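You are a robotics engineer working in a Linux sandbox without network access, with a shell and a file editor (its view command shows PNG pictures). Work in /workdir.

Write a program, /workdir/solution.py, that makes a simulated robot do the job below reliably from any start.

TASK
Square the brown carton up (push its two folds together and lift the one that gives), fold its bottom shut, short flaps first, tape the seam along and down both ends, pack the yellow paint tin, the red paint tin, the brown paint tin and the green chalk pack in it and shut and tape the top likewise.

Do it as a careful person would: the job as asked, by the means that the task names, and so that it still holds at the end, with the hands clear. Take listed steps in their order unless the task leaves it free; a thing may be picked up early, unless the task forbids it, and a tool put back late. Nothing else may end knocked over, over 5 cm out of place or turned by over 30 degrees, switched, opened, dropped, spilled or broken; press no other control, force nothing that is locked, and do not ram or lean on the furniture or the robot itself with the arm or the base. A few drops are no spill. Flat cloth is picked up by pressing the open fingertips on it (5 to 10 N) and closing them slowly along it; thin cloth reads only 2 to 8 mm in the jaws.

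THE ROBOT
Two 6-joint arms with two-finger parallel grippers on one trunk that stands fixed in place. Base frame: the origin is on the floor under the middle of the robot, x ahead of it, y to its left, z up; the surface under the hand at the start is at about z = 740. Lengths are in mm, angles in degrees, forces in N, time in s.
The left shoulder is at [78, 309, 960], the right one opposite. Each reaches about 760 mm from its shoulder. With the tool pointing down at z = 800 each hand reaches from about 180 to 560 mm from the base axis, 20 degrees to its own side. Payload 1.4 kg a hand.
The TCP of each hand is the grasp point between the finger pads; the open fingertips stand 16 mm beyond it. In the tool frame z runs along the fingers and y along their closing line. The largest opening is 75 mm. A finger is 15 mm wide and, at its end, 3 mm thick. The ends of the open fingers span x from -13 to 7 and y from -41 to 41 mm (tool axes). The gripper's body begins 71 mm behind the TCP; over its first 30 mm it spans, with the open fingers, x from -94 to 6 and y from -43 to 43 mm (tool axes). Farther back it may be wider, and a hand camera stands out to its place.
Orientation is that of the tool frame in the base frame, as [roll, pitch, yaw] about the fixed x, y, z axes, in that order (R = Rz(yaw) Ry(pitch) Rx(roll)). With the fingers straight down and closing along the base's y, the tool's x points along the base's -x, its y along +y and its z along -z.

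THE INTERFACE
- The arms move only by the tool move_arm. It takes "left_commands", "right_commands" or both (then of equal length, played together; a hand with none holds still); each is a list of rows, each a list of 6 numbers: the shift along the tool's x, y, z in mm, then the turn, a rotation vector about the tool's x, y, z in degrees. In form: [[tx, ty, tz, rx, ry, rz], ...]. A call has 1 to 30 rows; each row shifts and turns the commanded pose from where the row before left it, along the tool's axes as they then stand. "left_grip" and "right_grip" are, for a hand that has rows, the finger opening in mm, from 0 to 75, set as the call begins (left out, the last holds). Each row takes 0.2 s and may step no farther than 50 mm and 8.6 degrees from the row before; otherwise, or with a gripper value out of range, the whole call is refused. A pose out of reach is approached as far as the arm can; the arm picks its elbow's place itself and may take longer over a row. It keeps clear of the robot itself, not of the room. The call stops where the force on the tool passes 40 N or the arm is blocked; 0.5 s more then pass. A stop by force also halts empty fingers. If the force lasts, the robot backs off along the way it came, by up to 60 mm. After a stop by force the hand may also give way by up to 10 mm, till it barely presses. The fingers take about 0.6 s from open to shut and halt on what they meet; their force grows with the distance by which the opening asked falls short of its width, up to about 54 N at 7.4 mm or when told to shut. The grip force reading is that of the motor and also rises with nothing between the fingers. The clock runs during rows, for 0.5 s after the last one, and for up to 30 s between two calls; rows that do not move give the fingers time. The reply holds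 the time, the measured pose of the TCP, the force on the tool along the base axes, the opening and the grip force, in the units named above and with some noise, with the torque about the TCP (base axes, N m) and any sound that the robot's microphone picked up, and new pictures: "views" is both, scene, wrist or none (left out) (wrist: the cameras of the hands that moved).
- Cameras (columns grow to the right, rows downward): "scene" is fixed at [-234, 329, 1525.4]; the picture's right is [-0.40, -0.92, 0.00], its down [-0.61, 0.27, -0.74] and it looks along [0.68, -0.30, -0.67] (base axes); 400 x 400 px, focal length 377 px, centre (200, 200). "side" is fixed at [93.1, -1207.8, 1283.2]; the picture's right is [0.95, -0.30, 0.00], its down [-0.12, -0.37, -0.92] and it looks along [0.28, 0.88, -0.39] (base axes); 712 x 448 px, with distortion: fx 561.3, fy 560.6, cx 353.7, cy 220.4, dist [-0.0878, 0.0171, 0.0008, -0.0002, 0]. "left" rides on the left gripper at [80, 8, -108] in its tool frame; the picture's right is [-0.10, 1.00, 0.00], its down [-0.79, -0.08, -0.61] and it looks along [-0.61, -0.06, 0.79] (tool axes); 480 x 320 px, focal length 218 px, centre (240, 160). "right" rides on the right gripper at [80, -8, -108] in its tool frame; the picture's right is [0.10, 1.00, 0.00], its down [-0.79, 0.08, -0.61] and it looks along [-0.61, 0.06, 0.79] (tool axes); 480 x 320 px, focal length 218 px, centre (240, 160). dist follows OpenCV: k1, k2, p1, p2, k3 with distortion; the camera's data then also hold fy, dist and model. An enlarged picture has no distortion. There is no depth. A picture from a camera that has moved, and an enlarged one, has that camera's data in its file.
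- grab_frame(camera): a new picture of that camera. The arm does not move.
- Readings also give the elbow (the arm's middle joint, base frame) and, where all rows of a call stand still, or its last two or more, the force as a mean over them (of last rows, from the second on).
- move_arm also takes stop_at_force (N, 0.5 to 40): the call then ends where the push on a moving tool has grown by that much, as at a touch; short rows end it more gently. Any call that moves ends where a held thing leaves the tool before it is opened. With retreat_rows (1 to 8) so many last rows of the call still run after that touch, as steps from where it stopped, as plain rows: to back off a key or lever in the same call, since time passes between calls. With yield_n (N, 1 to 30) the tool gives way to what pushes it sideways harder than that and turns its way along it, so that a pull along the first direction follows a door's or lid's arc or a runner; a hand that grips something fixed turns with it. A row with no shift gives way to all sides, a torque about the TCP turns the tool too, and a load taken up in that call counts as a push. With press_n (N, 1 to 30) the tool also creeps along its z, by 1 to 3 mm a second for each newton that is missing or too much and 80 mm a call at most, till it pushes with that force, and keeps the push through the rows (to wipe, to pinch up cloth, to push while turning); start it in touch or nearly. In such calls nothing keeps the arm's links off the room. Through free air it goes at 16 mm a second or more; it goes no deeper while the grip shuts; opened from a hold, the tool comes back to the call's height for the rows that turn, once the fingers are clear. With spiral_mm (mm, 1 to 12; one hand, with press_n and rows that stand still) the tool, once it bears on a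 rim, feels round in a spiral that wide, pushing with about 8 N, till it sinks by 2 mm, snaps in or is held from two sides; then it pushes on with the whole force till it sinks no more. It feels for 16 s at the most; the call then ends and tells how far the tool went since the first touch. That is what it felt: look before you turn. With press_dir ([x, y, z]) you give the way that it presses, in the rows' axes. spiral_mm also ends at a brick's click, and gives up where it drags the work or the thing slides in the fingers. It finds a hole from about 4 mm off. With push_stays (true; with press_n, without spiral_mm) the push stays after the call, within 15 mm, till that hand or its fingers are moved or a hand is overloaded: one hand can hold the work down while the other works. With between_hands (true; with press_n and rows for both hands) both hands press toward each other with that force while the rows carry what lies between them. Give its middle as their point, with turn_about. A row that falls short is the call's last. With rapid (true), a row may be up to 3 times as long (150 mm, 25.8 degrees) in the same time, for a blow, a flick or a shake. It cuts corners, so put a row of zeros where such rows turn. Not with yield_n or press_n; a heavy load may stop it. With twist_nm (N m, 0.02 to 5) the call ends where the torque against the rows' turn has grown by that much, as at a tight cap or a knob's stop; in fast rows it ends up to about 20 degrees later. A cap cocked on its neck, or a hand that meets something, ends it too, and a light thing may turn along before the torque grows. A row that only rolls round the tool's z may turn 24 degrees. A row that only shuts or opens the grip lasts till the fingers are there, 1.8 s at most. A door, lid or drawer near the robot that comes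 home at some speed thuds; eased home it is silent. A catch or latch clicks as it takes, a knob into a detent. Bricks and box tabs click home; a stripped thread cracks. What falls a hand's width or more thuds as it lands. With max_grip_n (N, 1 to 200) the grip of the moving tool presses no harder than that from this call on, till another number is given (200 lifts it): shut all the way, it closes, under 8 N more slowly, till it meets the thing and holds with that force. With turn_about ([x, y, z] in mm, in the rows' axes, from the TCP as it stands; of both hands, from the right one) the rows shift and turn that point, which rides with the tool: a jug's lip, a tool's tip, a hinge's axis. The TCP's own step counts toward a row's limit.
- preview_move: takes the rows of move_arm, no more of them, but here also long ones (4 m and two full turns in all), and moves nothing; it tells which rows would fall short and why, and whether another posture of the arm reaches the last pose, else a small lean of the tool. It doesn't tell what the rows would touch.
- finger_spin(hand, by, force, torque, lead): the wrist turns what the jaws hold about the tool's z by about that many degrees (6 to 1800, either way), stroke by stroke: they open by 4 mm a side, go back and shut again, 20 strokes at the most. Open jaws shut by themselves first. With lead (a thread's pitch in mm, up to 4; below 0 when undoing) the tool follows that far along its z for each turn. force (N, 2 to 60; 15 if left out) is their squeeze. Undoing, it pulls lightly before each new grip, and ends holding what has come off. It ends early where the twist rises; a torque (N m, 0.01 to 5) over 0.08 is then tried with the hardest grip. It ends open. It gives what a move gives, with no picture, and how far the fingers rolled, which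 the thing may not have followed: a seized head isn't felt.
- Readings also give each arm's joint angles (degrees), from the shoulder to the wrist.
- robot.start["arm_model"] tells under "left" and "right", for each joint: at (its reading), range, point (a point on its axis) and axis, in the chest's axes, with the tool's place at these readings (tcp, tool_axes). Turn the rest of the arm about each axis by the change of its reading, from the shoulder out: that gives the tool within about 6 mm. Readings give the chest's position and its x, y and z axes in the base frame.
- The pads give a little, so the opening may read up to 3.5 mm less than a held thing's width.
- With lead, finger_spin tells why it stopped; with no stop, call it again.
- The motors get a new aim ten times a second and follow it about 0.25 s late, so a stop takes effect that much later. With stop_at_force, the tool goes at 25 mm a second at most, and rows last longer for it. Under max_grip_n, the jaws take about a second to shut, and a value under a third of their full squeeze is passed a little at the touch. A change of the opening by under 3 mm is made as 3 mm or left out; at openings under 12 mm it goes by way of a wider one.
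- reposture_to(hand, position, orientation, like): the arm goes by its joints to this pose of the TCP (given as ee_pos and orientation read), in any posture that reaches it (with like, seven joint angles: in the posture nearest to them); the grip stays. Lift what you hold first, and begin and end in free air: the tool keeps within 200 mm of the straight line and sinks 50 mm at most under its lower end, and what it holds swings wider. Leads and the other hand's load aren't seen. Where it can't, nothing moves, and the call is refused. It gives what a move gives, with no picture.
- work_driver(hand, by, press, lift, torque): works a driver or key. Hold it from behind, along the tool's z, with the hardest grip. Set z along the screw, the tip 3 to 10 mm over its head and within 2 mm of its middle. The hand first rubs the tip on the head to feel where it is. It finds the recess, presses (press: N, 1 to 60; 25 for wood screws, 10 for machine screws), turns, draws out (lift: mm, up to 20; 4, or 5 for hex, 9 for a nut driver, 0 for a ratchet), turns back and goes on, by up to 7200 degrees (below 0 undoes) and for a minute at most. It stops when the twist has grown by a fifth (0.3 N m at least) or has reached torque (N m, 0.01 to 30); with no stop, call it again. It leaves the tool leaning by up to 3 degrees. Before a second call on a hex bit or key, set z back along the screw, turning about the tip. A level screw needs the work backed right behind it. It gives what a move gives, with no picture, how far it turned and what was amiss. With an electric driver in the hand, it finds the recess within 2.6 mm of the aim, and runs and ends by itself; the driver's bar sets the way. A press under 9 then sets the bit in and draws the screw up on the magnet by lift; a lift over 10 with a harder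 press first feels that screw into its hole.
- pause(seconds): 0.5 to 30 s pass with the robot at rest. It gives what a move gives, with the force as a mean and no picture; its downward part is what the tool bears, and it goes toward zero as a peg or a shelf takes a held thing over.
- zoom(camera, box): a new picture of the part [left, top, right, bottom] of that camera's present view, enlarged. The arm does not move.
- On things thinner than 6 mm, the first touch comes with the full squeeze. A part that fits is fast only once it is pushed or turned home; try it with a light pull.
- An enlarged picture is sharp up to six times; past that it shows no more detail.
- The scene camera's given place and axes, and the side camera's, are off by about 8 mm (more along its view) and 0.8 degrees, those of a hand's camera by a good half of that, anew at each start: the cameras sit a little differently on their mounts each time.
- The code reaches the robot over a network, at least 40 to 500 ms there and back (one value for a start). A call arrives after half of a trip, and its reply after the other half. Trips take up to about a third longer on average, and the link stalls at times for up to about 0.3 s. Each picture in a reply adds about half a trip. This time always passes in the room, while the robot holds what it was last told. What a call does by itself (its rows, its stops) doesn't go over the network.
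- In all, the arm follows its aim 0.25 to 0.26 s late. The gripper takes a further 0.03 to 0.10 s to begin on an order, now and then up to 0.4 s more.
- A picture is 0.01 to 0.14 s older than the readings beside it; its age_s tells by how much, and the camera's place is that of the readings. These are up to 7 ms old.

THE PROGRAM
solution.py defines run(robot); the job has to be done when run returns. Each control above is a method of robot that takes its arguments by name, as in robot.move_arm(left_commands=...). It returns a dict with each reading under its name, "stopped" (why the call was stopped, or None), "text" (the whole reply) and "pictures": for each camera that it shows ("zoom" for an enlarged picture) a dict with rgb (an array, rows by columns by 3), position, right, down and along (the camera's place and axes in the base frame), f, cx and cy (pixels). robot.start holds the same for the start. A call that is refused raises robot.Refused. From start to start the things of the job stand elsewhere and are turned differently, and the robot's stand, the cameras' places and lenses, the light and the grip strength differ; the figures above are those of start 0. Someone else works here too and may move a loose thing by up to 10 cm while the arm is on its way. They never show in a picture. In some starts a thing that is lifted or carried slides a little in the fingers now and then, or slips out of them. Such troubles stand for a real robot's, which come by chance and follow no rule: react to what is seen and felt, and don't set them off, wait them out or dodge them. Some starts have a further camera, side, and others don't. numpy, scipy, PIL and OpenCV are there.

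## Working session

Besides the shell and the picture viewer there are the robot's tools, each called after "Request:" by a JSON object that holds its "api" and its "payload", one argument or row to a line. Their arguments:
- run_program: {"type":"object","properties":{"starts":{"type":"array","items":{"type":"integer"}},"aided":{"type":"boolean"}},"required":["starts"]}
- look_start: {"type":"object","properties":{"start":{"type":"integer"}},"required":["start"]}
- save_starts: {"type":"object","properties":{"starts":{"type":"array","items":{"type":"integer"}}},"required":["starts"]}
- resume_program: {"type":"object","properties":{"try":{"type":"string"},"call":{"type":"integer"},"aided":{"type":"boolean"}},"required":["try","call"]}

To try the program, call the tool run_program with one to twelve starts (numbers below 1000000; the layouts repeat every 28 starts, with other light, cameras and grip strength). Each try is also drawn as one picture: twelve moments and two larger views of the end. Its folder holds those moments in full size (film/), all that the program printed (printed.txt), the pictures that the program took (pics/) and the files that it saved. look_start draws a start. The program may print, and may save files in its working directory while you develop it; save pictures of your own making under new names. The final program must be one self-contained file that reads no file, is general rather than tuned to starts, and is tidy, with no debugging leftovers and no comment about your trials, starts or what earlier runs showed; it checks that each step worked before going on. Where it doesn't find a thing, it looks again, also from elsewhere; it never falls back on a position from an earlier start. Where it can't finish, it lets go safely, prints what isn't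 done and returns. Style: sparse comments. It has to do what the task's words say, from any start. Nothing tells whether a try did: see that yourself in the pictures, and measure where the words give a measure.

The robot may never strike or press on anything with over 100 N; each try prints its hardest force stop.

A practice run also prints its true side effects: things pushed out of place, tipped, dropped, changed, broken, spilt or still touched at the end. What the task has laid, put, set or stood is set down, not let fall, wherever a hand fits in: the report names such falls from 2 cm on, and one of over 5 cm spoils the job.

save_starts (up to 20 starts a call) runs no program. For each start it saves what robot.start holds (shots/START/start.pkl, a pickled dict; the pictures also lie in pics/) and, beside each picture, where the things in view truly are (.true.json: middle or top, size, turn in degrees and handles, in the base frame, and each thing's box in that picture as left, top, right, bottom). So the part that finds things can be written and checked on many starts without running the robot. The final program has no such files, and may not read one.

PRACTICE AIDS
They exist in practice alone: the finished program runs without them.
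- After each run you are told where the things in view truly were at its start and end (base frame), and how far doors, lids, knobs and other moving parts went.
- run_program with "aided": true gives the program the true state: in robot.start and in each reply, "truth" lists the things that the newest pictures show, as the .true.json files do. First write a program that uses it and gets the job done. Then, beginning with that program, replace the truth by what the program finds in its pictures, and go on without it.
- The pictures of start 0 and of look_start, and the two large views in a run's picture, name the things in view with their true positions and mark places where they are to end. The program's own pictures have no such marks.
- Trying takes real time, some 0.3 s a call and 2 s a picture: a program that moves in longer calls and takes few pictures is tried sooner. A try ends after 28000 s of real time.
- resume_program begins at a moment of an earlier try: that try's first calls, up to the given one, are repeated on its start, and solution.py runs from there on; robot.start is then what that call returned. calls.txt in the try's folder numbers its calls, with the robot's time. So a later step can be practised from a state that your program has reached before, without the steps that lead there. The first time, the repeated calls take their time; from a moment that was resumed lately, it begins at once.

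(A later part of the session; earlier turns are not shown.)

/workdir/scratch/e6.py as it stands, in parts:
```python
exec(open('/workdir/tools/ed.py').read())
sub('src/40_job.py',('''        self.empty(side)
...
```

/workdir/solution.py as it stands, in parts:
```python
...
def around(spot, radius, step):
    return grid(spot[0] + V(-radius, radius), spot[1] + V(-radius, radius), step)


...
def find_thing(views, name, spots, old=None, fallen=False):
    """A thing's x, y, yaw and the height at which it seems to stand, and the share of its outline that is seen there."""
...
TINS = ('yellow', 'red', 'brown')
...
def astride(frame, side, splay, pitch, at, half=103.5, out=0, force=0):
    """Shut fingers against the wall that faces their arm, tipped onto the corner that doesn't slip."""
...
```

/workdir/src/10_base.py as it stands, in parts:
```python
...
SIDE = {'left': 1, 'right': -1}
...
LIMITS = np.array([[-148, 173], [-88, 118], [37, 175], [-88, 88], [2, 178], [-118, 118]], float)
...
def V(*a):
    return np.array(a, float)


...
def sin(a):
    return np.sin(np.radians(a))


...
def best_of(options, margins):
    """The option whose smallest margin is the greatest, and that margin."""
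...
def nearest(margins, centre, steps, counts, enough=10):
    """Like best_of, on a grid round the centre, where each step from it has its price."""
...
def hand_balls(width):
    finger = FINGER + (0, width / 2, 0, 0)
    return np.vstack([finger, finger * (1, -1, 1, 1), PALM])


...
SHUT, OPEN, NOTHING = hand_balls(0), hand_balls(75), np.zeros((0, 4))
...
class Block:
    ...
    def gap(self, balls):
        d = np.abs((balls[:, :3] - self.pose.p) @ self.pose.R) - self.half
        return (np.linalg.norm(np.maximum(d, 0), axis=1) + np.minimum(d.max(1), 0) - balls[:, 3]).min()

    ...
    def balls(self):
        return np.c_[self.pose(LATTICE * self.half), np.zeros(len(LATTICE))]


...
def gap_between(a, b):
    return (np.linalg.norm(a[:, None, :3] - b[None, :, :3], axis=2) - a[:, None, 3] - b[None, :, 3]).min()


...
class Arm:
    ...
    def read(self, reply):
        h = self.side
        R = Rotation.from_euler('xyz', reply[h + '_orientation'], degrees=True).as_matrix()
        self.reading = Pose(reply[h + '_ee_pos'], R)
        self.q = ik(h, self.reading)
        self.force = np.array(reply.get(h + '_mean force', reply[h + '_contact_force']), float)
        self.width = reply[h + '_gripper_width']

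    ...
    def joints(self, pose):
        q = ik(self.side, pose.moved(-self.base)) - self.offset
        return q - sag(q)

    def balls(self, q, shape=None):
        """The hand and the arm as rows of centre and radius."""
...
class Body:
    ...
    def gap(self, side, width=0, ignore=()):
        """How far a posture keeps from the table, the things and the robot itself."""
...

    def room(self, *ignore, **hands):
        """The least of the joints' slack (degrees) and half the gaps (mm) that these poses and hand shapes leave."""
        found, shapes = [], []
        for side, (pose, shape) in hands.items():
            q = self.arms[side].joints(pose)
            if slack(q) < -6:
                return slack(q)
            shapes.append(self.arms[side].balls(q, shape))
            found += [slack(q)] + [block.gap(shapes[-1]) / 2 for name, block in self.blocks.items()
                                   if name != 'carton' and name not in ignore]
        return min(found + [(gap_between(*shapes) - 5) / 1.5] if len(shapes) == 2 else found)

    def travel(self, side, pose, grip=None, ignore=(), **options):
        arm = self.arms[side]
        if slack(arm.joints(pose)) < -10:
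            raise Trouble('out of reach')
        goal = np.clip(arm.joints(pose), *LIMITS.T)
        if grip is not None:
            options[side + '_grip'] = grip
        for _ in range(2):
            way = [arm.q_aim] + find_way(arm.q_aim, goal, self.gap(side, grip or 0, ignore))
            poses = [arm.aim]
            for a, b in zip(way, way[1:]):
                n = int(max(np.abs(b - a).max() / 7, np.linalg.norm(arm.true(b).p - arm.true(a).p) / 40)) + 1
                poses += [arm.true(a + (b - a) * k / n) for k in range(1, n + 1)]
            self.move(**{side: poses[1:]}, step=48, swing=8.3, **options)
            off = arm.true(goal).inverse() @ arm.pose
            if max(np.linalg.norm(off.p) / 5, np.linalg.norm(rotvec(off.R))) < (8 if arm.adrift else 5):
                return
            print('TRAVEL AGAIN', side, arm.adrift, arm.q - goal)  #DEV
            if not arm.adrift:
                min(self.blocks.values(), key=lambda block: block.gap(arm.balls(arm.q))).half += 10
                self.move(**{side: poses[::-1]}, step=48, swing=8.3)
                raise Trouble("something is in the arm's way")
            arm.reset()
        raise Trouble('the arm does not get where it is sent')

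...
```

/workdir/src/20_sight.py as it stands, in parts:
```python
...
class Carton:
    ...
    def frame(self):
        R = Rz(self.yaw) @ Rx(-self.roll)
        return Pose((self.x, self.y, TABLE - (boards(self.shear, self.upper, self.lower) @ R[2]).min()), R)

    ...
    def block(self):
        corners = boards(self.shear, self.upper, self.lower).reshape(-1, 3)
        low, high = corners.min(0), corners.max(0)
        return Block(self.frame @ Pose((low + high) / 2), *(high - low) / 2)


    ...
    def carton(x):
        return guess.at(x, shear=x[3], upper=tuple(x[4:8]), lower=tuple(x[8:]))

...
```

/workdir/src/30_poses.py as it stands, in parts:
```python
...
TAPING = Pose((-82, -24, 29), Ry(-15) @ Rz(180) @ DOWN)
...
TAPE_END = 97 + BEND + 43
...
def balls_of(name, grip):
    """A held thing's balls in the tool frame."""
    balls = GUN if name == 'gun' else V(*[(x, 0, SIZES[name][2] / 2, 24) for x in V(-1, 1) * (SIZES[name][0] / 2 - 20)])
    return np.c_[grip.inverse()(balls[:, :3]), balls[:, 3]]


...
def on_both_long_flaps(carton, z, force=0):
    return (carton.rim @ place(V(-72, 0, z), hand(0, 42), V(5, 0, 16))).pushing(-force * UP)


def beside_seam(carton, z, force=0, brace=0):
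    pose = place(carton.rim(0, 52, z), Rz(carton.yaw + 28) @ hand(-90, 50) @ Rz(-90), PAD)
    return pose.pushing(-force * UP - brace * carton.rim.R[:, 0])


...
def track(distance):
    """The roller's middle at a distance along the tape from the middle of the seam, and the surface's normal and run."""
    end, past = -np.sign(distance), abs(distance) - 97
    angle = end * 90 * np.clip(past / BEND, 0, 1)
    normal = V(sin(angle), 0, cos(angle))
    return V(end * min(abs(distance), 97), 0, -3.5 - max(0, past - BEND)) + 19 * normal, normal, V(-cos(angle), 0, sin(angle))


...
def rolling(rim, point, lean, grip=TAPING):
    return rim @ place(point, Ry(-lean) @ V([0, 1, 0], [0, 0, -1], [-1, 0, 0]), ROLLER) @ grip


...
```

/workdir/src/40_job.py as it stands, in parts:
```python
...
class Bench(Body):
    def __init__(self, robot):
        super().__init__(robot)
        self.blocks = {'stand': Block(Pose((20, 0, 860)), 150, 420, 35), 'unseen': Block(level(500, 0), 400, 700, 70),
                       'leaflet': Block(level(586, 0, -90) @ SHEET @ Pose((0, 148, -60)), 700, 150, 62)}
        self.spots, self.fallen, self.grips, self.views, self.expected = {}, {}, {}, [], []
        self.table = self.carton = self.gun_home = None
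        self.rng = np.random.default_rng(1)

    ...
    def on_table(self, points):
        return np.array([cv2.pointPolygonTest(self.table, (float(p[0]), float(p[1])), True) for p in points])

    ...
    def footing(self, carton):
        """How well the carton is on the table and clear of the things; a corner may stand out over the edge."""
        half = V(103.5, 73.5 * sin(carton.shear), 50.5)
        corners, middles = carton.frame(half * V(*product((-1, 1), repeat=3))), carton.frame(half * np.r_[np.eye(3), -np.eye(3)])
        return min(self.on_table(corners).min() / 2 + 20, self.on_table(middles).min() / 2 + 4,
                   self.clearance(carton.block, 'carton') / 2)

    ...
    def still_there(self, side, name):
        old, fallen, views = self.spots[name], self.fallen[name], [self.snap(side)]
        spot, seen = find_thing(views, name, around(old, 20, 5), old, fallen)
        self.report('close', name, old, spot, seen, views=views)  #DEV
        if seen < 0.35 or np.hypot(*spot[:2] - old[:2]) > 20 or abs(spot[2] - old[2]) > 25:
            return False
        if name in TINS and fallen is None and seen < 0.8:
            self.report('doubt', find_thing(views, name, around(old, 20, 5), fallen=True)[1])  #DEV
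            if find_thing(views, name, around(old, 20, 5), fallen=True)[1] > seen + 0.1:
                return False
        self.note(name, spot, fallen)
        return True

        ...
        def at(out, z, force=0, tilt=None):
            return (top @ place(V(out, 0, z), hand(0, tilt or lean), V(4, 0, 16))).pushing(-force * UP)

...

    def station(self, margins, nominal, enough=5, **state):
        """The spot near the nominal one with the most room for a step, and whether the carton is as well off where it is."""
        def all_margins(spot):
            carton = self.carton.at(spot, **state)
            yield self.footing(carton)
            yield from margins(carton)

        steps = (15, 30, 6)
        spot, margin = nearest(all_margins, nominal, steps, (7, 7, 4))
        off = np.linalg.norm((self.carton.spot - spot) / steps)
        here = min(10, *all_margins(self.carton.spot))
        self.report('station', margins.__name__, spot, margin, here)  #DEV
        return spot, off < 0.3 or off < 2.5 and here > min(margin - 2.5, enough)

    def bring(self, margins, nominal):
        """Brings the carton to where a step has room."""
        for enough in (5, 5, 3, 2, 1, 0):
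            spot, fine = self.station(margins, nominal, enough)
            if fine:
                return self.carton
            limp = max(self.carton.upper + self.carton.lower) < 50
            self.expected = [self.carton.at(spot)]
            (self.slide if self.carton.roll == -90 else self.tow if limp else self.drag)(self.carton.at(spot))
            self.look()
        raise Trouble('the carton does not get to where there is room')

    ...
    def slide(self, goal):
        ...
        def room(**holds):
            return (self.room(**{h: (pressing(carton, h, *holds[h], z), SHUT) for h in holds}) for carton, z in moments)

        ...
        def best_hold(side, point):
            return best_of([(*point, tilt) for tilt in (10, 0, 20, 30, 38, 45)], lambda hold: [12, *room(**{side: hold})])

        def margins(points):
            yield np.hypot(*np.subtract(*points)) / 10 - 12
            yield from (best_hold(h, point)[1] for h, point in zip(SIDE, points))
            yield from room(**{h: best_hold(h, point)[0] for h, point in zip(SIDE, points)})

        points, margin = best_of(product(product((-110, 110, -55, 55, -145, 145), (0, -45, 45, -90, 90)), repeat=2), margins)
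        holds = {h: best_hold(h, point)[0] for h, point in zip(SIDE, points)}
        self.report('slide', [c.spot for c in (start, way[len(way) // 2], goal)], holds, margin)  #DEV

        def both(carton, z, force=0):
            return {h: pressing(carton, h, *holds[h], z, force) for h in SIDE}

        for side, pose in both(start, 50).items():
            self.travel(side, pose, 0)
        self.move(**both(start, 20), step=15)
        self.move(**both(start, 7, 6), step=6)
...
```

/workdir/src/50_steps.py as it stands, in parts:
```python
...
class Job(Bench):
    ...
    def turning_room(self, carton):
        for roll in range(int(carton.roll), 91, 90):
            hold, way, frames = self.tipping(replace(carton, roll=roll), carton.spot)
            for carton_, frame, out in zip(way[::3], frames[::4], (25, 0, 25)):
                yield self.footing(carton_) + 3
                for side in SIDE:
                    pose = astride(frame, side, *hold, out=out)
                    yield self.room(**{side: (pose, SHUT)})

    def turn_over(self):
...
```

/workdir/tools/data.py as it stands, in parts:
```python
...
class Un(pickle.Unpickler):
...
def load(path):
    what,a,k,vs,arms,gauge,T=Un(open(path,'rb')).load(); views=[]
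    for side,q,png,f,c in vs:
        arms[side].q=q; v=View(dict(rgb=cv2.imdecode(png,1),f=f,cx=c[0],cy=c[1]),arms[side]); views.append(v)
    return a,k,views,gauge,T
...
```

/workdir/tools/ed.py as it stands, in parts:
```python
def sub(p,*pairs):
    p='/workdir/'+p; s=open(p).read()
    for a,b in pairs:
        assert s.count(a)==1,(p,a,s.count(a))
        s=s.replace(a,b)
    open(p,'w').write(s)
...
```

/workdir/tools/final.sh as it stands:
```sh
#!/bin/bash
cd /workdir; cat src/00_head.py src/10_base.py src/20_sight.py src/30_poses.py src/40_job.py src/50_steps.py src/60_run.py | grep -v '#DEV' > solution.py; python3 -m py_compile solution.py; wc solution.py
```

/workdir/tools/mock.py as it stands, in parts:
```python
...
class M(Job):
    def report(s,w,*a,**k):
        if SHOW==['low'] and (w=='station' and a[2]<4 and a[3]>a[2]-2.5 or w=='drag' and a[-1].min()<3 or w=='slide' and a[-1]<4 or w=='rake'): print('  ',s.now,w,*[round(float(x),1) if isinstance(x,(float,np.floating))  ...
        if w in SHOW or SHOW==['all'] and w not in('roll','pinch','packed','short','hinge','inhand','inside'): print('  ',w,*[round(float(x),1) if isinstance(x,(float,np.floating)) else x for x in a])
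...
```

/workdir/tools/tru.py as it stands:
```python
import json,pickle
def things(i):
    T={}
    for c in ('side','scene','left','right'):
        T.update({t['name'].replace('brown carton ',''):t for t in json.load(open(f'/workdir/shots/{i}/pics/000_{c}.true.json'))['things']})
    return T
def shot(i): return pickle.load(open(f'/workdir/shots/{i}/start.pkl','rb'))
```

```bash
cd /workdir; cat > scratch/t30.py <<'E'
exec(open('/workdir/tools/data.py').read())
def job(run,k):
    n,state=Un(open(f'/workdir/runs/{run}/state_{k}.pkl','rb')).load()
    j=Job.__new__(Job); j.__dict__.update(state); j.report=lambda *a,**k:None; return j
def detail(j,carton):
    gun = np.vstack([hand_balls(20), balls_of('gun', TAPING)])
    first, second = (on_both_long_flaps(carton, 3), hand_balls(45)), (beside_seam(carton, 4), SHUT)
    half = V(103.5, 73.5 * sin(carton.shear), 50.5)
    corners, middles = carton.frame(half * V(*product((-1, 1), repeat=3))), carton.frame(half * np.r_[np.eye(3), -np.eye(3)])
    print(carton.spot,'footing %.1f'%j.footing(carton), j.on_table(corners).min(), j.on_table(middles).min(), [(n,round(b.gap(carton.block.balls))) for n,b in j.blocks.items() if n!='carton'])
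    for distance, lean, out in ((-TAPE_END, 0, 25), (-110, 0, 0), (-35, 0, 0), (82, 52, 0), (125, 58, 0), (TAPE_END, 58, 0),(TAPE_END, 40, 25), (TAPE_END, 28, 25)):
        point, normal, _ = track(distance)
        hands=dict(left=first if distance<0 else second, right=(rolling(carton.rim, point + out * normal, lean), gun)); sh=[]; s='  %5.0f'%distance
        for side,(pose,shape) in hands.items():
            q=j.arms[side].joints(pose); sh.append(j.arms[side].balls(q,shape)); m=np.minimum(q-LIMITS[:,0],LIMITS[:,1]-q)
            g,n=min((b.gap(sh[-1])/2,n) for n,b in j.blocks.items() if n not in('carton','gun'))
            s+=f' | {side} j{m.argmin()} {m.min():.1f} {n} {g:.1f}'
        d=np.linalg.norm(sh[0][:,None,:3]-sh[1][None,:,:3],axis=2)-sh[0][:,None,3]-sh[1][None,:,3]; i,k=np.unravel_index(d.argmin(),d.shape)
        print(s,'| arms %.1f'%((gap_between(*sh)-5)/1.5), i-len(sh[0]),k-len(sh[1]))
if __name__=='__main__':
    j=job('120_start56',13); print(j.spots['leaflet'], j.table[:,0].min(0), j.table[:,0].max(0)); print(j.table[:,0].tolist())
    for spot in ((430,150,-16),(445,-180,-34),(445,120,-16),(385,-120,-34),(400,-60,-28),(430,60,-22),(475,-30,-34),(445,-270,-46)):
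        detail(j,j.carton.at(spot))
E
python3 scratch/t30.py; sed -n 255,330p runs/120_start56/log.txt | cut -c1-200; ls runs/120_start56 | head -20; ls runs/120_start56/film
```

```text
[ 657. -191.  -72.] [ 170. -800.] [800. 410.]
[[800.0, 405.0], [720.0, 410.0], [680.0, 410.0], [375.0, 405.0], [260.0, 400.0], [175.0, 330.0], [170.0, 180.0], [170.0, 140.0], [190.0, -800.0], [800.0, -800.0]]
[430. 150. -16.] footing 31.4 139.53977075685162 160.46932544217384 [('stand', 139), ('leaflet', 63), ('gun', 517)]
   -170 | left j2 27.4 stand 14.0 | right j2 -0.5 leaflet 3.0 | arms 122.0 -42 -13
   -110 | left j2 27.4 stand 14.0 | right j2 2.8 leaflet 20.4 | arms 96.7 -42 -13
    -35 | left j2 27.4 stand 14.0 | right j2 31.6 leaflet 42.1 | arms 48.1 -42 -13
     82 | left j4 39.4 stand 53.6 | right j3 54.1 stand 38.5 | arms 11.2 -1 -14
    125 | left j4 39.4 stand 53.6 | right j3 45.5 stand 15.7 | arms 7.0 -1 -15
    170 | left j4 39.4 stand 53.6 | right j3 36.2 stand -0.2 | arms 19.5 -1 -14
    170 | left j4 39.4 stand 53.6 | right j3 51.5 stand 9.9 | arms 6.3 -1 -14
    170 | left j4 39.4 stand 53.6 | right j2 58.2 stand 23.2 | arms 21.3 -2 -14
[ 445. -180.  -34.] footing -5.7 141.19772445570553 183.57596697857903 [('stand', 147), ('leaflet', -11), ('gun', 167)]
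   -170 | left j2 50.0 stand 34.4 | right j4 24.6 leaflet 0.2 | arms 103.2 -10 -5
   -110 | left j2 50.0 stand 34.4 | right j4 25.8 leaflet 22.2 | arms 96.9 -42 -13
    -35 | left j2 50.0 stand 34.4 | right j4 29.6 leaflet 43.2 | arms 48.1 -42 -13
     82 | left j2 4.6 leaflet 7.2 | right j2 12.5 stand 37.7 | arms 23.0 -13 -19
    125 | left j2 4.6 leaflet 7.2 | right j2 7.9 stand 15.7 | arms 25.3 -13 -24
    170 | left j2 4.6 leaflet 7.2 | right j2 3.0 stand 2.5 | arms 27.0 -13 -23
    170 | left j2 4.6 leaflet 7.2 | right j2 8.6 stand 10.9 | arms 24.2 -13 -23
    170 | left j2 4.6 leaflet 7.2 | right j2 13.4 stand 23.1 | arms 22.8 -13 -22
[445. 120. -16.] footing 14.8 153.8982232629903 175.5093994140625 [('stand', 154), ('leaflet', 30), ('gun', 489)]
   -170 | left j2 33.3 stand 21.4 | right j2 -2.7 leaflet -5.1 | arms 122.1 -42 -13
   -110 | left j2 33.3 stand 21.4 | right j2 2.1 leaflet 3.8 | arms 96.8 -42 -13
    -35 | left j2 33.3 stand 21.4 | right j2 32.8 leaflet 25.3 | arms 48.1 -42 -13
     82 | left j4 40.1 stand 53.0 | right j2 51.2 stand 43.6 | arms 23.5 -13 -19
    125 | left j4 40.1 stand 53.0 | right j3 42.5 stand 19.2 | arms 18.0 -1 -14
    170 | left j4 40.1 stand 53.0 | right j3 32.4 stand 7.2 | arms 26.1 -13 -23
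    170 | left j4 40.1 stand 53.0 | right j3 49.0 stand 15.8 | arms 22.7 -1 -14
    170 | left j4 40.1 stand 53.0 | right j2 52.1 stand 29.5 | arms 23.1 -13 -22
[ 385. -120.  -34.] footing 7.5 82.48760754171617 124.86585006458967 [('stand', 87), ('leaflet', 15), ('gun', 225)]
   -170 | left j2 62.9 stand 4.4 | right j4 30.0 leaflet 17.0 | arms 119.1 -10 -6
   -110 | left j2 62.9 stand 4.4 | right j4 32.0 leaflet 39.0 | arms 96.9 -42 -13
    -35 | left j2 62.9 stand 4.4 | right j4 38.2 leaflet 60.1 | arms 47.9 -42 -13
     82 | left j4 45.3 leaflet 25.1 | right j2 19.0 stand 25.9 | arms 23.2 -13 -19
    125 | left j4 45.3 leaflet 25.1 | right j2 19.5 stand 12.4 | arms 25.5 -13 -24
    170 | left j4 45.3 leaflet 25.1 | right j2 15.8 stand -10.1 | arms 26.9 -13 -23
    170 | left j4 45.3 leaflet 25.1 | right j2 16.9 stand 2.7 | arms 24.2 -13 -23
    170 | left j4 45.3 leaflet 25.1 | right j2 17.1 stand 8.0 | arms 22.8 -13 -22
[400. -60. -28.] footing -5.2 99.49185666762062 135.36281078534375 [('stand', 103), ('leaflet', -10), ('gun', 289)]
   -170 | left j2 53.5 stand 6.4 | right j4 33.0 leaflet -5.5 | arms 122.5 -28 -48
   -110 | left j2 53.5 stand 6.4 | right j4 35.1 leaflet 17.7 | arms 96.9 -42 -13
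    -35 | left j2 53.5 stand 6.4 | right j4 41.1 leaflet 41.3 | arms 48.0 -42 -13
     82 | left j4 44.7 leaflet 30.3 | right j2 24.0 stand 27.4 | arms 23.2 -13 -19
    125 | left j4 44.7 leaflet 30.3 | right j2 23.8 stand 12.6 | arms 25.4 -13 -24
    170 | left j4 44.7 leaflet 30.3 | right j2 20.7 stand -9.9 | arms 26.6 -13 -23
    170 | left j4 44.7 leaflet 30.3 | right j2 22.0 stand 2.8 | arms 24.0 -13 -23
    170 | left j4 44.7 leaflet 30.3 | right j2 22.8 stand 9.1 | arms 22.8 -13 -22
[430.  60. -22.] footing -2.6 134.15174480288562 163.12235433727722 [('stand', 135), ('leaflet', -5), ('gun', 418)]
   -170 | left j2 37.5 stand 17.2 | right j2 34.8 leaflet -40.9 | arms 122.5 -42 -13
   -110 | left j2 37.5 stand 17.2 | right j2 35.5 leaflet -17.3 | arms 96.8 -42 -13
    -35 | left j2 37.5 stand 17.2 | right j4 48.7 leaflet 10.4 | arms 48.0 -42 -13
     82 | left j4 40.8 stand 52.5 | right j2 43.5 stand 35.8 | arms 23.4 -13 -19
    125 | left j4 40.8 stand 52.5 | right j3 41.4 stand 14.2 | arms 25.4 -13 -24
    170 | left j4 40.8 stand 52.5 | right j3 30.5 stand -3.2 | arms 26.3 -13 -23
    170 | left j4 40.8 stand 52.5 | right j2 41.9 stand 7.5 | arms 23.8 -13 -23
    170 | left j4 40.8 stand 52.5 | right j2 43.1 stand 20.1 | arms 23.0 -13 -22
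[475. -30. -34.] footing -20.1 174.38170390558548 216.75994610387733 [('stand', 177), ('leaflet', -40), ('gun', 320)]
   -170 | left j2 57.9 stand 49.7 | right j4 40.4 leaflet -33.0 | arms 122.5 -28 -48
   -110 | left j2 57.9 stand 49.7 | right j4 42.7 leaflet -11.0 | arms 96.6 -42 -13
    -35 | left j2 57.9 stand 49.7 | right j4 49.1 leaflet 10.0 | arms 47.7 -42 -13
     82 | left j2 18.0 leaflet 15.4 | right j2 41.0 stand 48.8 | arms 23.2 -13 -19
    125 | left j2 18.0 leaflet 15.4 | right j2 41.1 stand 26.0 | arms 19.7 -2 -14
    170 | left j2 18.0 leaflet 15.4 | right j3 30.1 stand 11.6 | arms 26.5 -13 -23
    170 | left j2 18.0 leaflet 15.4 | right j2 39.5 stand 24.2 | arms 24.0 -13 -23
    170 | left j2 18.0 leaflet 15.4 | right j2 40.1 stand 36.5 | arms 22.9 -13 -22
[ 445. -270.  -46.] footing 7.4 141.9854314816001 195.9191772046238 [('stand', 149), ('leaflet', 15), ('gun', 67)]
   -170 | left j2 22.2 stand 41.3 | right j4 23.4 leaflet 29.3 | arms 105.2 -10 -5
   -110 | left j2 22.2 stand 41.3 | right j4 24.6 leaflet 48.8 | arms 96.9 -42 -13
    -35 | left j2 22.2 stand 41.3 | right j4 28.2 stand 61.1 | arms 48.1 -42 -13
     82 | left j2 -164.5 stand 16.3 | right j2 10.7 stand 38.1 | arms 80.6 -4 -14
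    125 | left j2 -164.5 stand 16.3 | right j2 6.1 stand 17.7 | arms 56.7 -4 -14
    170 | left j2 -164.5 stand 16.3 | right j2 0.7 stand 6.2 | arms 54.5 -4 -14
    170 | left j2 -164.5 stand 16.3 | right j2 6.7 stand 13.4 | arms 71.0 -4 -14
    170 | left j2 -164.5 stand 16.3 | right j2 11.4 stand 24.2 | arms 97.6 -4 -14
1056 lags [1.6 1.9] [2.8 4.6] [0.7 2.4]
1067 look [429 153 -17.9 r0 s91 U38,78,41,78 L90,90,90,90] 0.96 | true [430.2 154.5 792.5] y-18.1 t90 s88 kt=40 ft=40 lt=88 rt=88
1067 station taping_room [430 150 -16] -0.51 -1.78
1069 close gun [ 398.9 -585.6   45.6  740.8] [ 399.1 -586.    45.4  740.4] 0.94 true [ 401.3 -584.4  769. ] 44.00 0
1071 close gun [ 399.1 -586.    45.4  740.4] [ 400.5 -583.8   46.1  738.6] 0.90 true [ 401.3 -584.4  769. ] 44.00 0
1080 grip [ 4.1  2.4 -2.8  0. ] 1.00
1089 grip [ 0.2  0.6 -0.   0.6] 1.01
1106 roll [-169.8    0.     7. ] [-3.6 -2.2  3.2  0. ] [0. 0. 0.] rip
1107 roll [-159.8    0.     7. ] [-1.3  0.5  2.7  0.8] [-2.2 -1.6 -0. ] rip
1108 roll [-149.8    0.     7. ] [-2.9 -0.2  3.3  0.7] [-1.7 -3.  -0. ] 
1109 roll [-139.8    0.     7. ] [-2.6  0.7  1.3  0.5] [-1.9 -4.6 -0. ] rip
1110 roll [-131.8    0.     7. ] [-0.7  0.1  0.5  0.3] [-1.2 -5.3 -0. ] 
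1111 roll [-130.     0.     1.5] [-10.8  -1.   -1.7   0.2] [-1.2 -5.5 -0. ] 
1112 roll [-120.     0.     1.5] [-4.8 -2.9 -3.4 -0.7] [-1.2 -4.7 -0. ] 
1113 roll [-110.     0.     1.5] [ 5.5 -2.5 -3.3 -1. ] [-1.2 -3.  -0. ] 
1114 roll [-100.     0.     1.5] [13.7 -2.5 -1.6 -0.6] [-1.2 -1.3 -0. ] 
1115 roll [-88.    0.    1.5] [-9.4 -2.2  4.6  0.5] [-1.2 -0.5 -0. ] 
1116 roll [-88.   0.   7.] [-6.2  1.1  1.3 -0.2] [-1.2 -2.8 -0. ] rip
1117 roll [-76.   0.   7.] [ 3.4  0.2  1.9 -0.7] [-1.2 -3.5  1.1] 
1118 roll [-63.   0.   7.] [10.6  0.4 -0.7 -0.4] [-1.2 -4.4  1.3] 
1119 roll [-50.   0.   7.] [ 1.4 -0.2 -0.3  0.4] [-1.2 -4.   1.6] rip
1120 roll [-35.   0.   7.] [-0.4 -0.1 -0.1  0.5] [-1.2 -3.9  1.5] rip
1123 roll [-20.    6.7   7. ] [-4.2  0.1 -1.4  0.5] [-1.2 -3.8  1.4] rip
1124 roll [-5.  13.3  7. ] [-1.5  0.3 -1.7  0.2] [-1.2 -3.1  1.5] rip
1125 roll [10. 20.  7.] [ 0.7 -0.3 -2.   0. ] [-1.2 -2.2  1.8] rip
1126 roll [25.  26.7  7. ] [-0.9  0.  -1.1  0.1] [-1.2 -1.2  1.5] rip
1127 roll [40.  33.3  7. ] [-2.5  0.1 -1.1  0. ] [-1.2 -0.7  1.6] rip
1128 roll [55. 40.  7.] [-0.8 -0.7 -3.2 -0.2] [-1.2 -0.1  1.6] rip
1129 roll [70.  46.7  7. ] [-0.   0.  -3.  -0.2] [-1.2  1.5  1. ] rip
1130 roll [82. 52.  7.] [ 0.9 -0.1 -2.4 -0.2] [-1.2  3.   1. ] 
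1131   NEAR 7
1132   NEAR 6
1133   NEAR 6
1134   NEAR 6
1135   NEAR 7
1136   NEAR 6
1137   NEAR 6
1138   NEAR -2
1138 roll [90.  55.7  7. ] [ 1.9 -0.3 -2.8 -0.2] [-1.2  4.2  0.9] rip
1139   NEAR -2
1139 roll [95.  58.   1.5] [-12.   -2.2   2.6  -0. ] [-1.2  5.6  0.5] 
1140   NEAR -2
1140 roll [105.   58.    1.5] [ 3.4 -1.5 -4.7 -1. ] [-1.2  4.3  0.5] 
1141   NEAR -3
1141 roll [115.   58.    1.5] [10.2  0.2 -4.1 -0.7] [-1.2  6.6  0.5] 
1142   NEAR -4
1142 roll [125.   58.    1.5] [17.7 -1.2 -0.9  0.1] [-1.2  8.7  0.5] 
1143   NEAR -5
1143 roll [137.   58.    1.5] [20.8 -3.   4.9  1.2] [-1.2  9.1  0.5] 
1144   NEAR -4
1144 roll [137.   58.    1.5] [24.7 -6.3  2.4  1.2] [-6.2  6.7  0.5] 
1145   NEAR -3
1145 roll [137.   58.    1.5] [29.4 -8.8 -0.4  1.2] [-11.2   5.5   0.5] 
1146   NEAR -2
1146 roll [137.   58.    1.5] [ 29.7 -12.4  -3.4   1.2] [-16.2   5.7   0.5] 
1147   NEAR -2
1147 roll [137.   58.    1.5] [ 40.9 -14.   -6.8   1.2] [-21.2   7.3   0.5] 
1148   NEAR -5
1148 roll [137.   58.    1.5] [ 44.8 -15.1  -6.8   1.2] [-26.2  10.7   0.5] 
1149   NEAR -8
1149 roll [137.   58.    1.5] [ 49.5 -14.3  -6.6   1.2] [-31.2  14.1   0.5] 
1149 TROUBLE Trouble('the roller has left the carton') tape run_tape round_edge roll
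1150   NEAR -9
1151   NEAR -9
1152   NEAR -7
1153   NEAR -4
1154   NEAR 1
1155   NEAR -4
1156   NEAR 6
1157 SHORT 1157 (right hand out of reach, approached as far as the arm can) (row 4 (row 4: the arm would meet the robot's body; short by 10.0 mm and 0.0 degrees))
1158   heard snap
1159 ANCHOR right False [ 4.8  3.5 -6.9] [ 1.4 -0.4 -0.2]
1159 low no
1171 close gun [ 400.5 -583.8   46.1  738.6] [ 405.5 -581.6   46.2  740.5] 0.94 true [ 408.3 -580.3  769. ] 44.00 0
1178 look [429 154 -17.7 r0 s91 U90,90,90,90 L90,90,90,90] 0.98 | true [430.2 154.5 792. ] y-18.1 t90 s88
1178 station taping_room [430 150 -16] -0.51 -1.43
calls.txt
film
film.png
log.txt
pics
printed.txt
solution.py
state_0.pkl
state_1.pkl
state_10.pkl
state_11.pkl
state_12.pkl
state_13.pkl
state_14.pkl
state_2.pkl
state_3.pkl
state_4.pkl
state_5.pkl
state_6.pkl
state_7.pkl
00_0s.png
01_66s.png
02_155s.png
03_248s.png
04_482s.png
05_738s.png
06_1014s.png
07_1251s.png
08_1710s.png
09_2102s.png
10_2720s.png
11_3013s.png
```

```bash
cd /workdir; cat > scratch/t31.py <<'E'
__name__='x'
exec(open('/workdir/scratch/t30.py').read())
j=job('120_start56',13)
def margins(spot):
    carton=j.carton.at(spot)
    yield j.footing(carton)
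    gun = np.vstack([hand_balls(20), balls_of('gun', TAPING)])
    first, second = (on_both_long_flaps(carton, 3), hand_balls(45)), (beside_seam(carton, 4), SHUT)
    for distance, lean, out in ((-TAPE_END, 0, 25), (TAPE_END, 58, 0), (-110, 0, 0), (82, 52, 0), (125, 58, 0), (TAPE_END, 40, 25)):
        point, normal, _ = track(distance)
        h=dict(left=first if distance < 0 else second, right=(rolling(carton.rim, point + out * normal, lean), gun))
        yield j.room('gun', **h)
        yield (gap_between(*[j.arms[s].balls(j.arms[s].joints(p),sh) for s,(p,sh) in h.items()])-22)/1.5
res=[]
for spot in product(range(380,481,8),range(-220,240,12),range(-46,12,3)):
    low=99
    for m in margins(V(*spot)):
        low=min(low,m)
        if low<-3: break
    if low>=-3: res.append((low,spot))
res.sort(reverse=True)
for r in res[:25]: print(r)
print([r for r in res if r[1][1]<0][:6])
detail(j,j.carton.at(res[0][1]))
neg=[r for r in res if r[1][1]<0]
if neg: detail(j,j.carton.at(neg[0][1]))
E
time python3 scratch/t31.py
```

```text
(np.float64(0.1250450638102718), (428, 116, -13))
(np.float64(-1.0351080136850186), (420, 104, -10))
(np.float64(-1.0648066831500431), (436, 128, -16))
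(np.float64(-1.2460294386045323), (428, 140, -16))
(np.float64(-1.2590738019547185), (428, 128, -16))
(-1.9702419632439359, (436, 140, -16))
(np.float64(-2.437330677485635), (412, 92, -7))
(np.float64(-2.6618115373861144), (436, -196, -34))
[(np.float64(-2.6618115373861144), (436, -196, -34))]
[428. 116. -13.] footing 16.8 139.05228420829138 157.1018872506431 [('stand', 139), ('leaflet', 34), ('gun', 487)]
   -170 | left j2 31.8 stand 11.7 | right j2 1.8 leaflet 0.1 | arms 122.3 -42 -13
   -110 | left j2 31.8 stand 11.7 | right j2 6.4 leaflet 8.9 | arms 96.9 -42 -13
    -35 | left j2 31.8 stand 11.7 | right j2 35.9 leaflet 30.0 | arms 48.3 -42 -13
     82 | left j4 40.9 stand 55.7 | right j2 45.7 stand 39.1 | arms 23.5 -13 -19
    125 | left j4 40.9 stand 55.7 | right j3 40.5 stand 15.7 | arms 25.3 -13 -24
    170 | left j4 40.9 stand 55.7 | right j3 29.6 stand 0.7 | arms 26.1 -13 -23
    170 | left j4 40.9 stand 55.7 | right j2 43.6 stand 10.5 | arms 23.6 -13 -23
    170 | left j4 40.9 stand 55.7 | right j2 46.9 stand 24.0 | arms 23.1 -13 -22
[ 436. -196.  -34.] footing -2.7 131.8594123813427 174.2376549042162 [('stand', 138), ('leaflet', -5), ('gun', 150)]
   -170 | left j2 46.4 stand 29.9 | right j4 22.9 leaflet 6.2 | arms 97.3 -10 -5
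   -110 | left j2 46.4 stand 29.9 | right j4 24.0 leaflet 28.2 | arms 97.0 -42 -13
    -35 | left j2 46.4 stand 29.9 | right j4 27.3 leaflet 49.1 | arms 48.1 -42 -13
     82 | left j2 4.8 leaflet 13.2 | right j2 10.3 stand 34.8 | arms 23.0 -13 -19
    125 | left j2 4.8 leaflet 13.2 | right j2 5.0 stand 13.8 | arms 25.3 -13 -24
    170 | left j2 4.8 leaflet 13.2 | right j2 -0.8 stand -2.0 | arms 27.0 -13 -23
    170 | left j2 4.8 leaflet 13.2 | right j2 6.0 stand 7.5 | arms 24.2 -13 -23
    170 | left j2 4.8 leaflet 13.2 | right j2 11.2 stand 19.4 | arms 22.8 -13 -22
real	0m8.912s
user	0m8.990s
sys	0m0.072s
```

View /workdir/runs/120_start56/film.png

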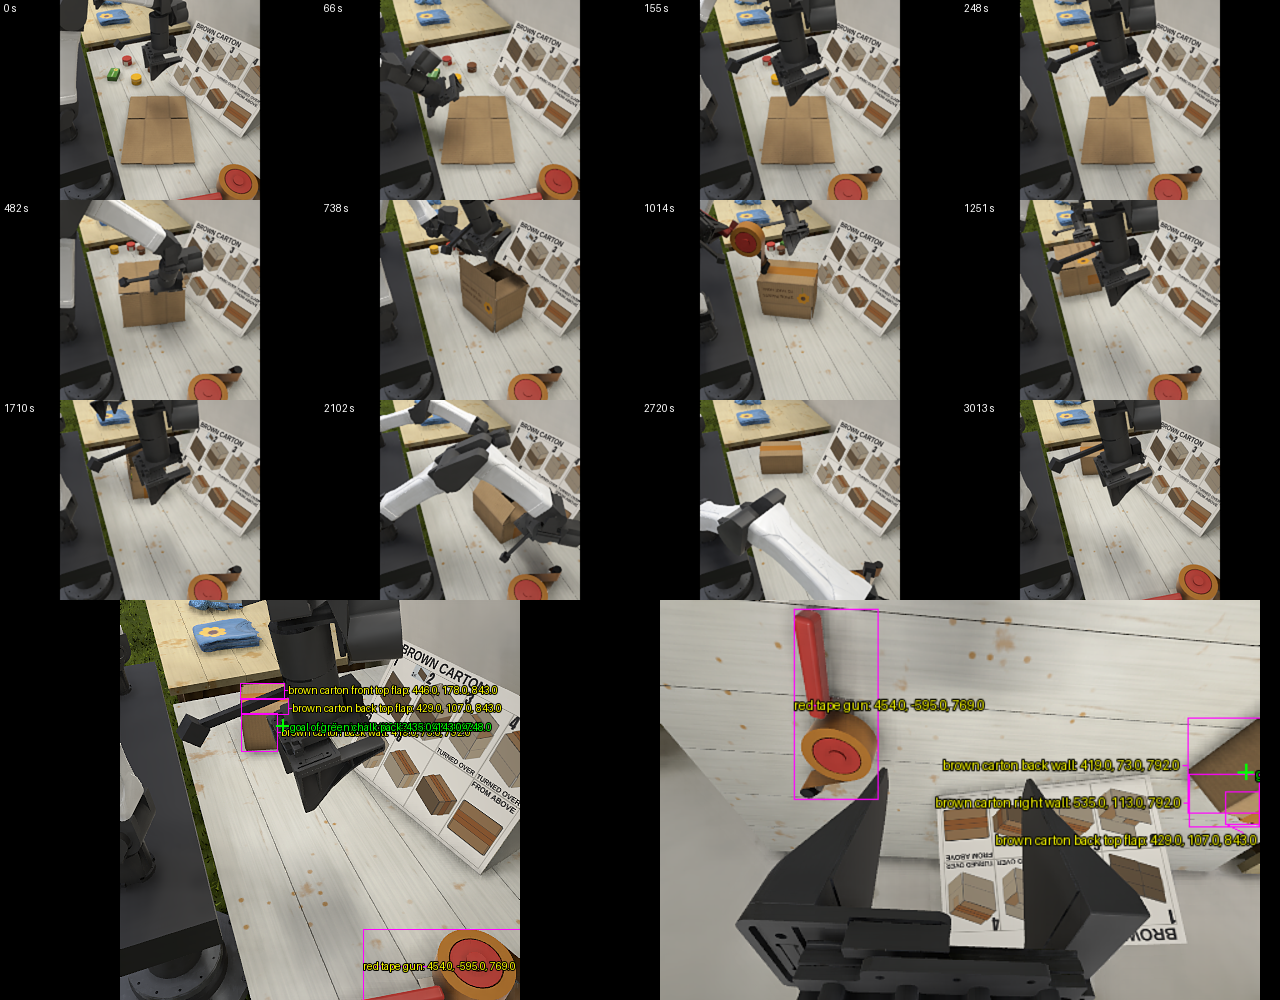

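```bash
cd /workdir; cp -r src scratch/src_120; cat > scratch/e1.py <<'E'
exec(open('/workdir/tools/ed.py').read())
sub('src/10_base.py',
("    def room(self, *ignore, **hands):", "    def room(self, *ignore, apart=5, **hands):"),
("[(gap_between(*shapes) - 5) / 1.5]", "[(gap_between(*shapes) - apart) / 1.5]"),
("< (8 if arm.adrift else 5):", "< (8 if arm.adrift or arm.load else 5):"))
sub('src/40_job.py',
("""    def station(self, margins, nominal, enough=5, **state):""", """    def station(self, margins, nominal, leeway=0, **state):"""),
("""        steps = (15, 30, 6)
        spot, margin = nearest(all_margins, nominal, steps, (7, 7, 4))
""", """        steps = V(15, 30, 6)
        spot, margin = nearest(all_margins, nominal, steps, (7, 7, 4))
        if margin < 5:
            spot, margin = nearest(all_margins, spot, steps / 3, (3, 3, 3))
"""),
("here > min(margin - 2.5, enough)", "here > min(margin - 2.5, 5) - leeway"),
("""        for enough in (5, 5, 3, 2, 1, 0):
            spot, fine = self.station(margins, nominal, enough)""", """        for leeway in (0, 0, 1.5, 3, 4, 5):
            spot, fine = self.station(margins, nominal, leeway)"""),
("""        points, margin = best_of(product(product((-110, 110, -55, 55, -145, 145), (0, -45, 45, -90, 90)), repeat=2), margins)
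""", """        places = product((-110, 110, -55, 55, -145, 145), (0, -45, 45, -90, 90))
        points, _ = best_of(product(places, repeat=2), margins)
"""),
("goal)], holds, margin)  #DEV", "goal)], holds, _)  #DEV"),
("""        if name in TINS and fallen is None and seen < 0.8:
            self.report('doubt', find_thing(views, name, around(old, 20, 5), fallen=True)[1])  #DEV
            if find_thing(views, name, around(old, 20, 5), fallen=True)[1] > seen + 0.1:
                return False
""", """        in_doubt = name in TINS and fallen is None and seen < 0.8
        if in_doubt and find_thing(views, name, around(old, 20, 5), fallen=True)[1] > seen + 0.1:
            return False
"""),
("""        super().__init__(robot)
""", """        super().__init__(robot)
        # Till they are found, the arms keep off the whole table top and off its far side, where the leaflet rises.
"""))
sub('src/50_steps.py',
("""        for distance, lean, out in ((-TAPE_END, 0, 25), (-110, 0, 0), (-35, 0, 0), (82, 52, 0), (125, 58, 0), (TAPE_END, 58, 0),
                                    (TAPE_END, 40, 25), (TAPE_END, 28, 25)):
            point, normal, _ = track(distance)
            yield self.room('gun', left=first if distance < 0 else second, right=(rolling(carton.rim, point + out * normal, lean), gun))
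""", """        for distance, lean, out in ((-TAPE_END, 0, 25), (-110, 0, 0), (-35, 0, 0), (82, 52, 0), (125, 58, 0),
                                    (TAPE_END, 58, 0), (TAPE_END, 40, 25), (TAPE_END, 28, 25)):
            point, normal, _ = track(distance)
            yield self.room('gun', apart=22, left=first if distance < 0 else second,
                            right=(rolling(carton.rim, point + out * normal, lean), gun))
"""),
("""            for carton_, frame, out in zip(way[::3], frames[::4], (25, 0, 25)):
                yield self.footing(carton_) + 3
                for side in SIDE:
                    pose = astride(frame, side, *hold, out=out)
                    yield self.room(**{side: (pose, SHUT)})
""", """            for tipped, frame, out in zip(way[::3], frames[::4], (25, 0, 25)):
                yield self.footing(tipped) + 3
                for side in SIDE:
                    yield self.room(**{side: (astride(frame, side, *hold, out=out), SHUT)})
"""))
E
python3 scratch/e1.py; cat tools/mock.py; tools/final.sh; awk 'length>125{print FILENAME":"FNR": "length}' solution.py | wc -l; python3 -m pyflakes solution.py; python3 -m pylint --version; python3 -m pycodestyle --version
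```

```text
import sys,pickle,time,traceback; sys.path.insert(0,'/workdir/tools')
from tru import shot
exec(compile(''.join(open(f'/workdir/src/{f}.py').read() for f in ('10_base','20_sight','30_poses','40_job','50_steps')),'all.py','exec'))
np.set_printoptions(precision=0,suppress=True,linewidth=200)
L=pickle.load(open('/workdir/scratch/layouts.pkl','rb'))
NEAR=[170,230,240,385,230,220,230,200,240,220,320,240,220,190,310,320,330,175,200,330,215,335,250,300,290,235,235,285]
SHOW=sys.argv[1].split(',')
class R:
    n=0; start=shot(0); Refused=KeyError
class M(Job):
    def report(s,w,*a,**k):
        if SHOW==['low'] and (w=='station' and a[2]<4 and a[3]>a[2]-2.5 or w=='drag' and a[-1].min()<3 or w=='slide' and a[-1]<4 or w=='rake'): print('  ',s.now,w,*[round(float(x),1) if isinstance(x,(float,np.floating)) else x for x in a])
        if w in SHOW or SHOW==['all'] and w not in('roll','pinch','packed','short','hinge','inhand','inside'): print('  ',w,*[round(float(x),1) if isinstance(x,(float,np.floating)) else x for x in a])
    def send(s,commands,rest=0,**o):
        s.robot.n+=1
        for h in commands:
            a=s.arms[h]; a.q=a.q_aim; a.width=o.get(h+'_grip',a.width); w=a.__dict__.pop('worst',(99,))
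            if w[0]<-0.5: print('   LIMIT',s.now,h,V(*w))
            if a.width==0 and s.want: a.width=s.want
            own=a.balls(a.q)
            for n,b in s.blocks.items():
                if n not in('carton',s.target) and b.gap(own)<0: print('   HIT',s.now,h,n,round(b.gap(own)))
        g=gap_between(*[a.balls(a.q) for a in s.arms.values()])
        if g<0: print('   NEAR',s.now,round(g))
    want=0; target=None
    def lift(s,side,name,grip):
        s.want=20 if name=='gun' else SIZES[name][1]; r=super().lift(side,name,grip); s.want=0; return r
    def pick(s,side,name,choose): s.target=name; return super().pick(side,name,choose)
    def put(s,side,spot): s.report('put',s.grips[side][0],spot); super().put(side,spot)
    def rake(s,name): s.report('rake',name); super().rake(name)
    def snap(s,side):
        v=View.__new__(View); v.arm=s.arms[side]; v.q=v.arm.q; return v
    def check_pinch(s,side): pass
    def push_folds(s,flat): s.expected=[sheared(flat,85)]
    def glances(s): return []
    def calibrate(s,*a): pass
    def survey(s):
        l=s.l; s.blocks.pop('unseen'); s.note_carton(Carton(*l['flat'])); e=s.edge
        s.table=np.float32([[e,-800],[e,430],[e+700,430],[e+700,-800]])[:,None]
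        for n in ('leaflet','gun',*GOODS): s.note(n,l[n])
    def locate(s,name,views=()): pass
    def shows_inside(s,name): s.travel('left', in_slot(s.carton, name, 16, 225), 75); return True
    def still_there(s,side,name): return True
    def look(s):
        g=(s.expected+[s.carton])[0]; s.blocks['carton']=g.block; s.rest(); s.views=[]
        for side,k in SIDE.items():
            if not s.view(side,g.block.pose.p,-45*k): print('   NO VIEW',side,g)
            s.rest(side)
        s.note_carton(g); return g
    def crease_short_flap(s,*a): pass
def tape_shown(views,rim): return [1+(unit(rim.inverse()(v.camera().p)-V(103,0,-20))[0]) for v in views]
def find_grip(v,g,s): return g
Roller.roll=lambda s,d,f,lean=None,left=None:(setattr(s,'heard','rip') or s.bench.move(left,s.pose(d,gun_lean(d) if lean is None else lean,f)),0)[1]
for i in map(int,sys.argv[3:]):
    j=M(R()); j.l=L[i]; j.edge=NEAR[i]; t=time.time(); print('start',i)
    for k,(name,step) in enumerate(j.steps()[:int(sys.argv[2])]):
        j.now=k
        try: step()
        except Trouble as e: print('   TROUBLE',k,e); break
    print('  calls',j.robot.n,'cpu',round(time.time()-t))
 1978 11662 94558 solution.py
13
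python3.13: No module named pyflakes
python3.13: No module named pylint
python3.13: No module named pycodestyle
```

```bash
cd /workdir; awk 'length>120{print FNR": "length": "$0}' solution.py; (OMP_NUM_THREADS=1 python3 tools/mock.py low 15 0 1 2 3 4 5 6 7 8 9 10 11 12 13 > scratch/m_a.txt 2>&1 &); (OMP_NUM_THREADS=1 python3 tools/mock.py low 15 14 15 16 17 18 19 20 21 22 23 24 25 26 27 > scratch/m_b.txt 2>&1 &); sleep 1
```

```text
526: 123:         hulls = [i + cv2.convexHull(np.float32(pixels[i:j]), returnPoints=False)[:, 0] for i, j in zip(starts, starts[1:])]
695: 140:     spread = [30, 30, 10, 0.01 if flat else 12 if guess.shear < 60 else 3] + [0.01 if flat or abs(a - 90) < 0.1 else 8 for a in guess.upper]
794: 121:     """A thing's x, y, yaw and the height at which it seems to stand, and the share of its outline that is seen there."""
802: 129:         inside, outside = slab((-30, 0, 30), (-15, 15), [22]), np.vstack([slab((-25, 25), (-38, 38), [22]), drum(55, [22], 180)])
824: 127:     x, seen = max((fit([view], lambda x: [(tool @ held(x).inverse())(roll)], colour, np.zeros(4), spread, (20, 14, 9, 6, 4, 3))
846: 133:     labels = cv2.connectedComponents(cv2.dilate(top, np.ones((3, 3))) | np.uint8((card > 0.6) & (points[..., 1] < spot[1] + 250)))[1]
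856: 121: SIZES = {'yellow': (50, 50, 38), 'red': (50, 50, 38), 'brown': (50, 50, 38), 'green': (75, 45, 26), 'gun': (320, 20, 58)}
920: 124:     return at_fold(flat, 'right', hinge[0] + 140 * cos(angle) - inward / 3 + out, hinge[1] + 140 * sin(angle), inward, down)
991: 121:     """The roller's middle at a distance along the tape from the middle of the seam, and the surface's normal and run."""
995: 126:     return V(end * min(abs(distance), 97), 0, -3.5 - max(0, past - BEND)) + 19 * normal, normal, V(-cos(angle), 0, sin(angle))
1056: 129:         corners, middles = carton.frame(half * V(*product((-1, 1), repeat=3))), carton.frame(half * np.r_[np.eye(3), -np.eye(3)])
1164: 125:             (standing, seen), (lying, more) = (find_thing(views, name, around(spot, 30, 5), fallen=f) for f in (False, True))
1348: 131:         lean = best_of(range(30, 61, 3), lambda tilt: (10, *(self.room(name, left=(at(5, z, 0, tilt), SHUT)) for z in (0, 50))))[0]
1370: 138:         spots = [V(x, y, wrap(yaw - heading)) for y, x, yaw in product(range(440, 279, -20), range(520, 259, -20), (0, -30, 30, -55, 55))]
1392: 128:         """Lays the tape gun down at another spot. Its first place is kept as the arm's posture, which no calibration alters."""
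1404: 125:         """The spot near the nominal one with the most room for a step, and whether the carton is as well off where it is."""
1448: 122:             return best_of([(*point, tilt) for tilt in (10, 0, 20, 30, 38, 45)], lambda hold: [12, *room(**{side: hold})])
1489: 121:         """Takes the standing carton along by a long flap, as a squeeze would flatten it while its flaps are straight."""
1493: 121:         self.move(**{side: [steadying(c, side).moved(0, 0, 6) for c in way] + [steadying(goal, side)]}, step=15, swing=4)
1523: 123:         return min(self.room(**{side: (pose, SHUT)}), height(balls) / 1.5, 1.5 * carton.block.gap(balls[balls[:, 3] > 10]))
1534: 138:             return np.array([[[min(self.astride_room(carton, side, astride(level(*carton.spot + (0, 0, yaw)), side, *hold, at, half, out))
1665: 123:             self.move([backing(flat, a, share) for a in angles], [raising(flat, hinge, a, share) for a in angles], step=12)
1684: 125:         """Sets the fingertips on the folds, the right one level with the crease: pushed above or below it, nothing gives."""
1686: 125:             return self.right.true(self.right.joints(at_fold(flat, 'right', 82 + 140 * cos(angle), z)) - (by, 0, 0, 0, 0, 0))
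1744: 121:             self.fold(2 + SIDE[side], 74, partial(self.crease_short_flap, side), self.short_flaps_room, SHORT_FLAPS_SPOT)
1776: 133:             yield self.room(left=(bending(carton, s, 0) @ Pose((0, 0, -50)), SHUT), right=(on_both_short_flaps(carton, s, 90), OPEN))
1797: 122:         self.move(left=[bending(carton, s, a) for a in (70, 60, 50)] + [pinch(carton, s, -86, -83, 42)], step=10, swing=4)
1869: 129:         self.move([beside_seam(carton, 4), beside_seam(carton, 35)], roller.pose(TAPE_END, lean, 0, 25).moved(0, 0, 70), step=10)
1956: 125:         return [('make room', self.make_room), ('square the carton up', self.square), ('stand it on its top', self.stand_up),
1957: 129:                 ("fold the bottom's short flaps", self.fold_short_flaps), ("fold the bottom's long flaps", self.fold_long_flaps),
1960: 123:                 ("fold the top's short flaps", self.fold_short_flaps), ("fold the top's long flaps", self.fold_long_flaps),
```

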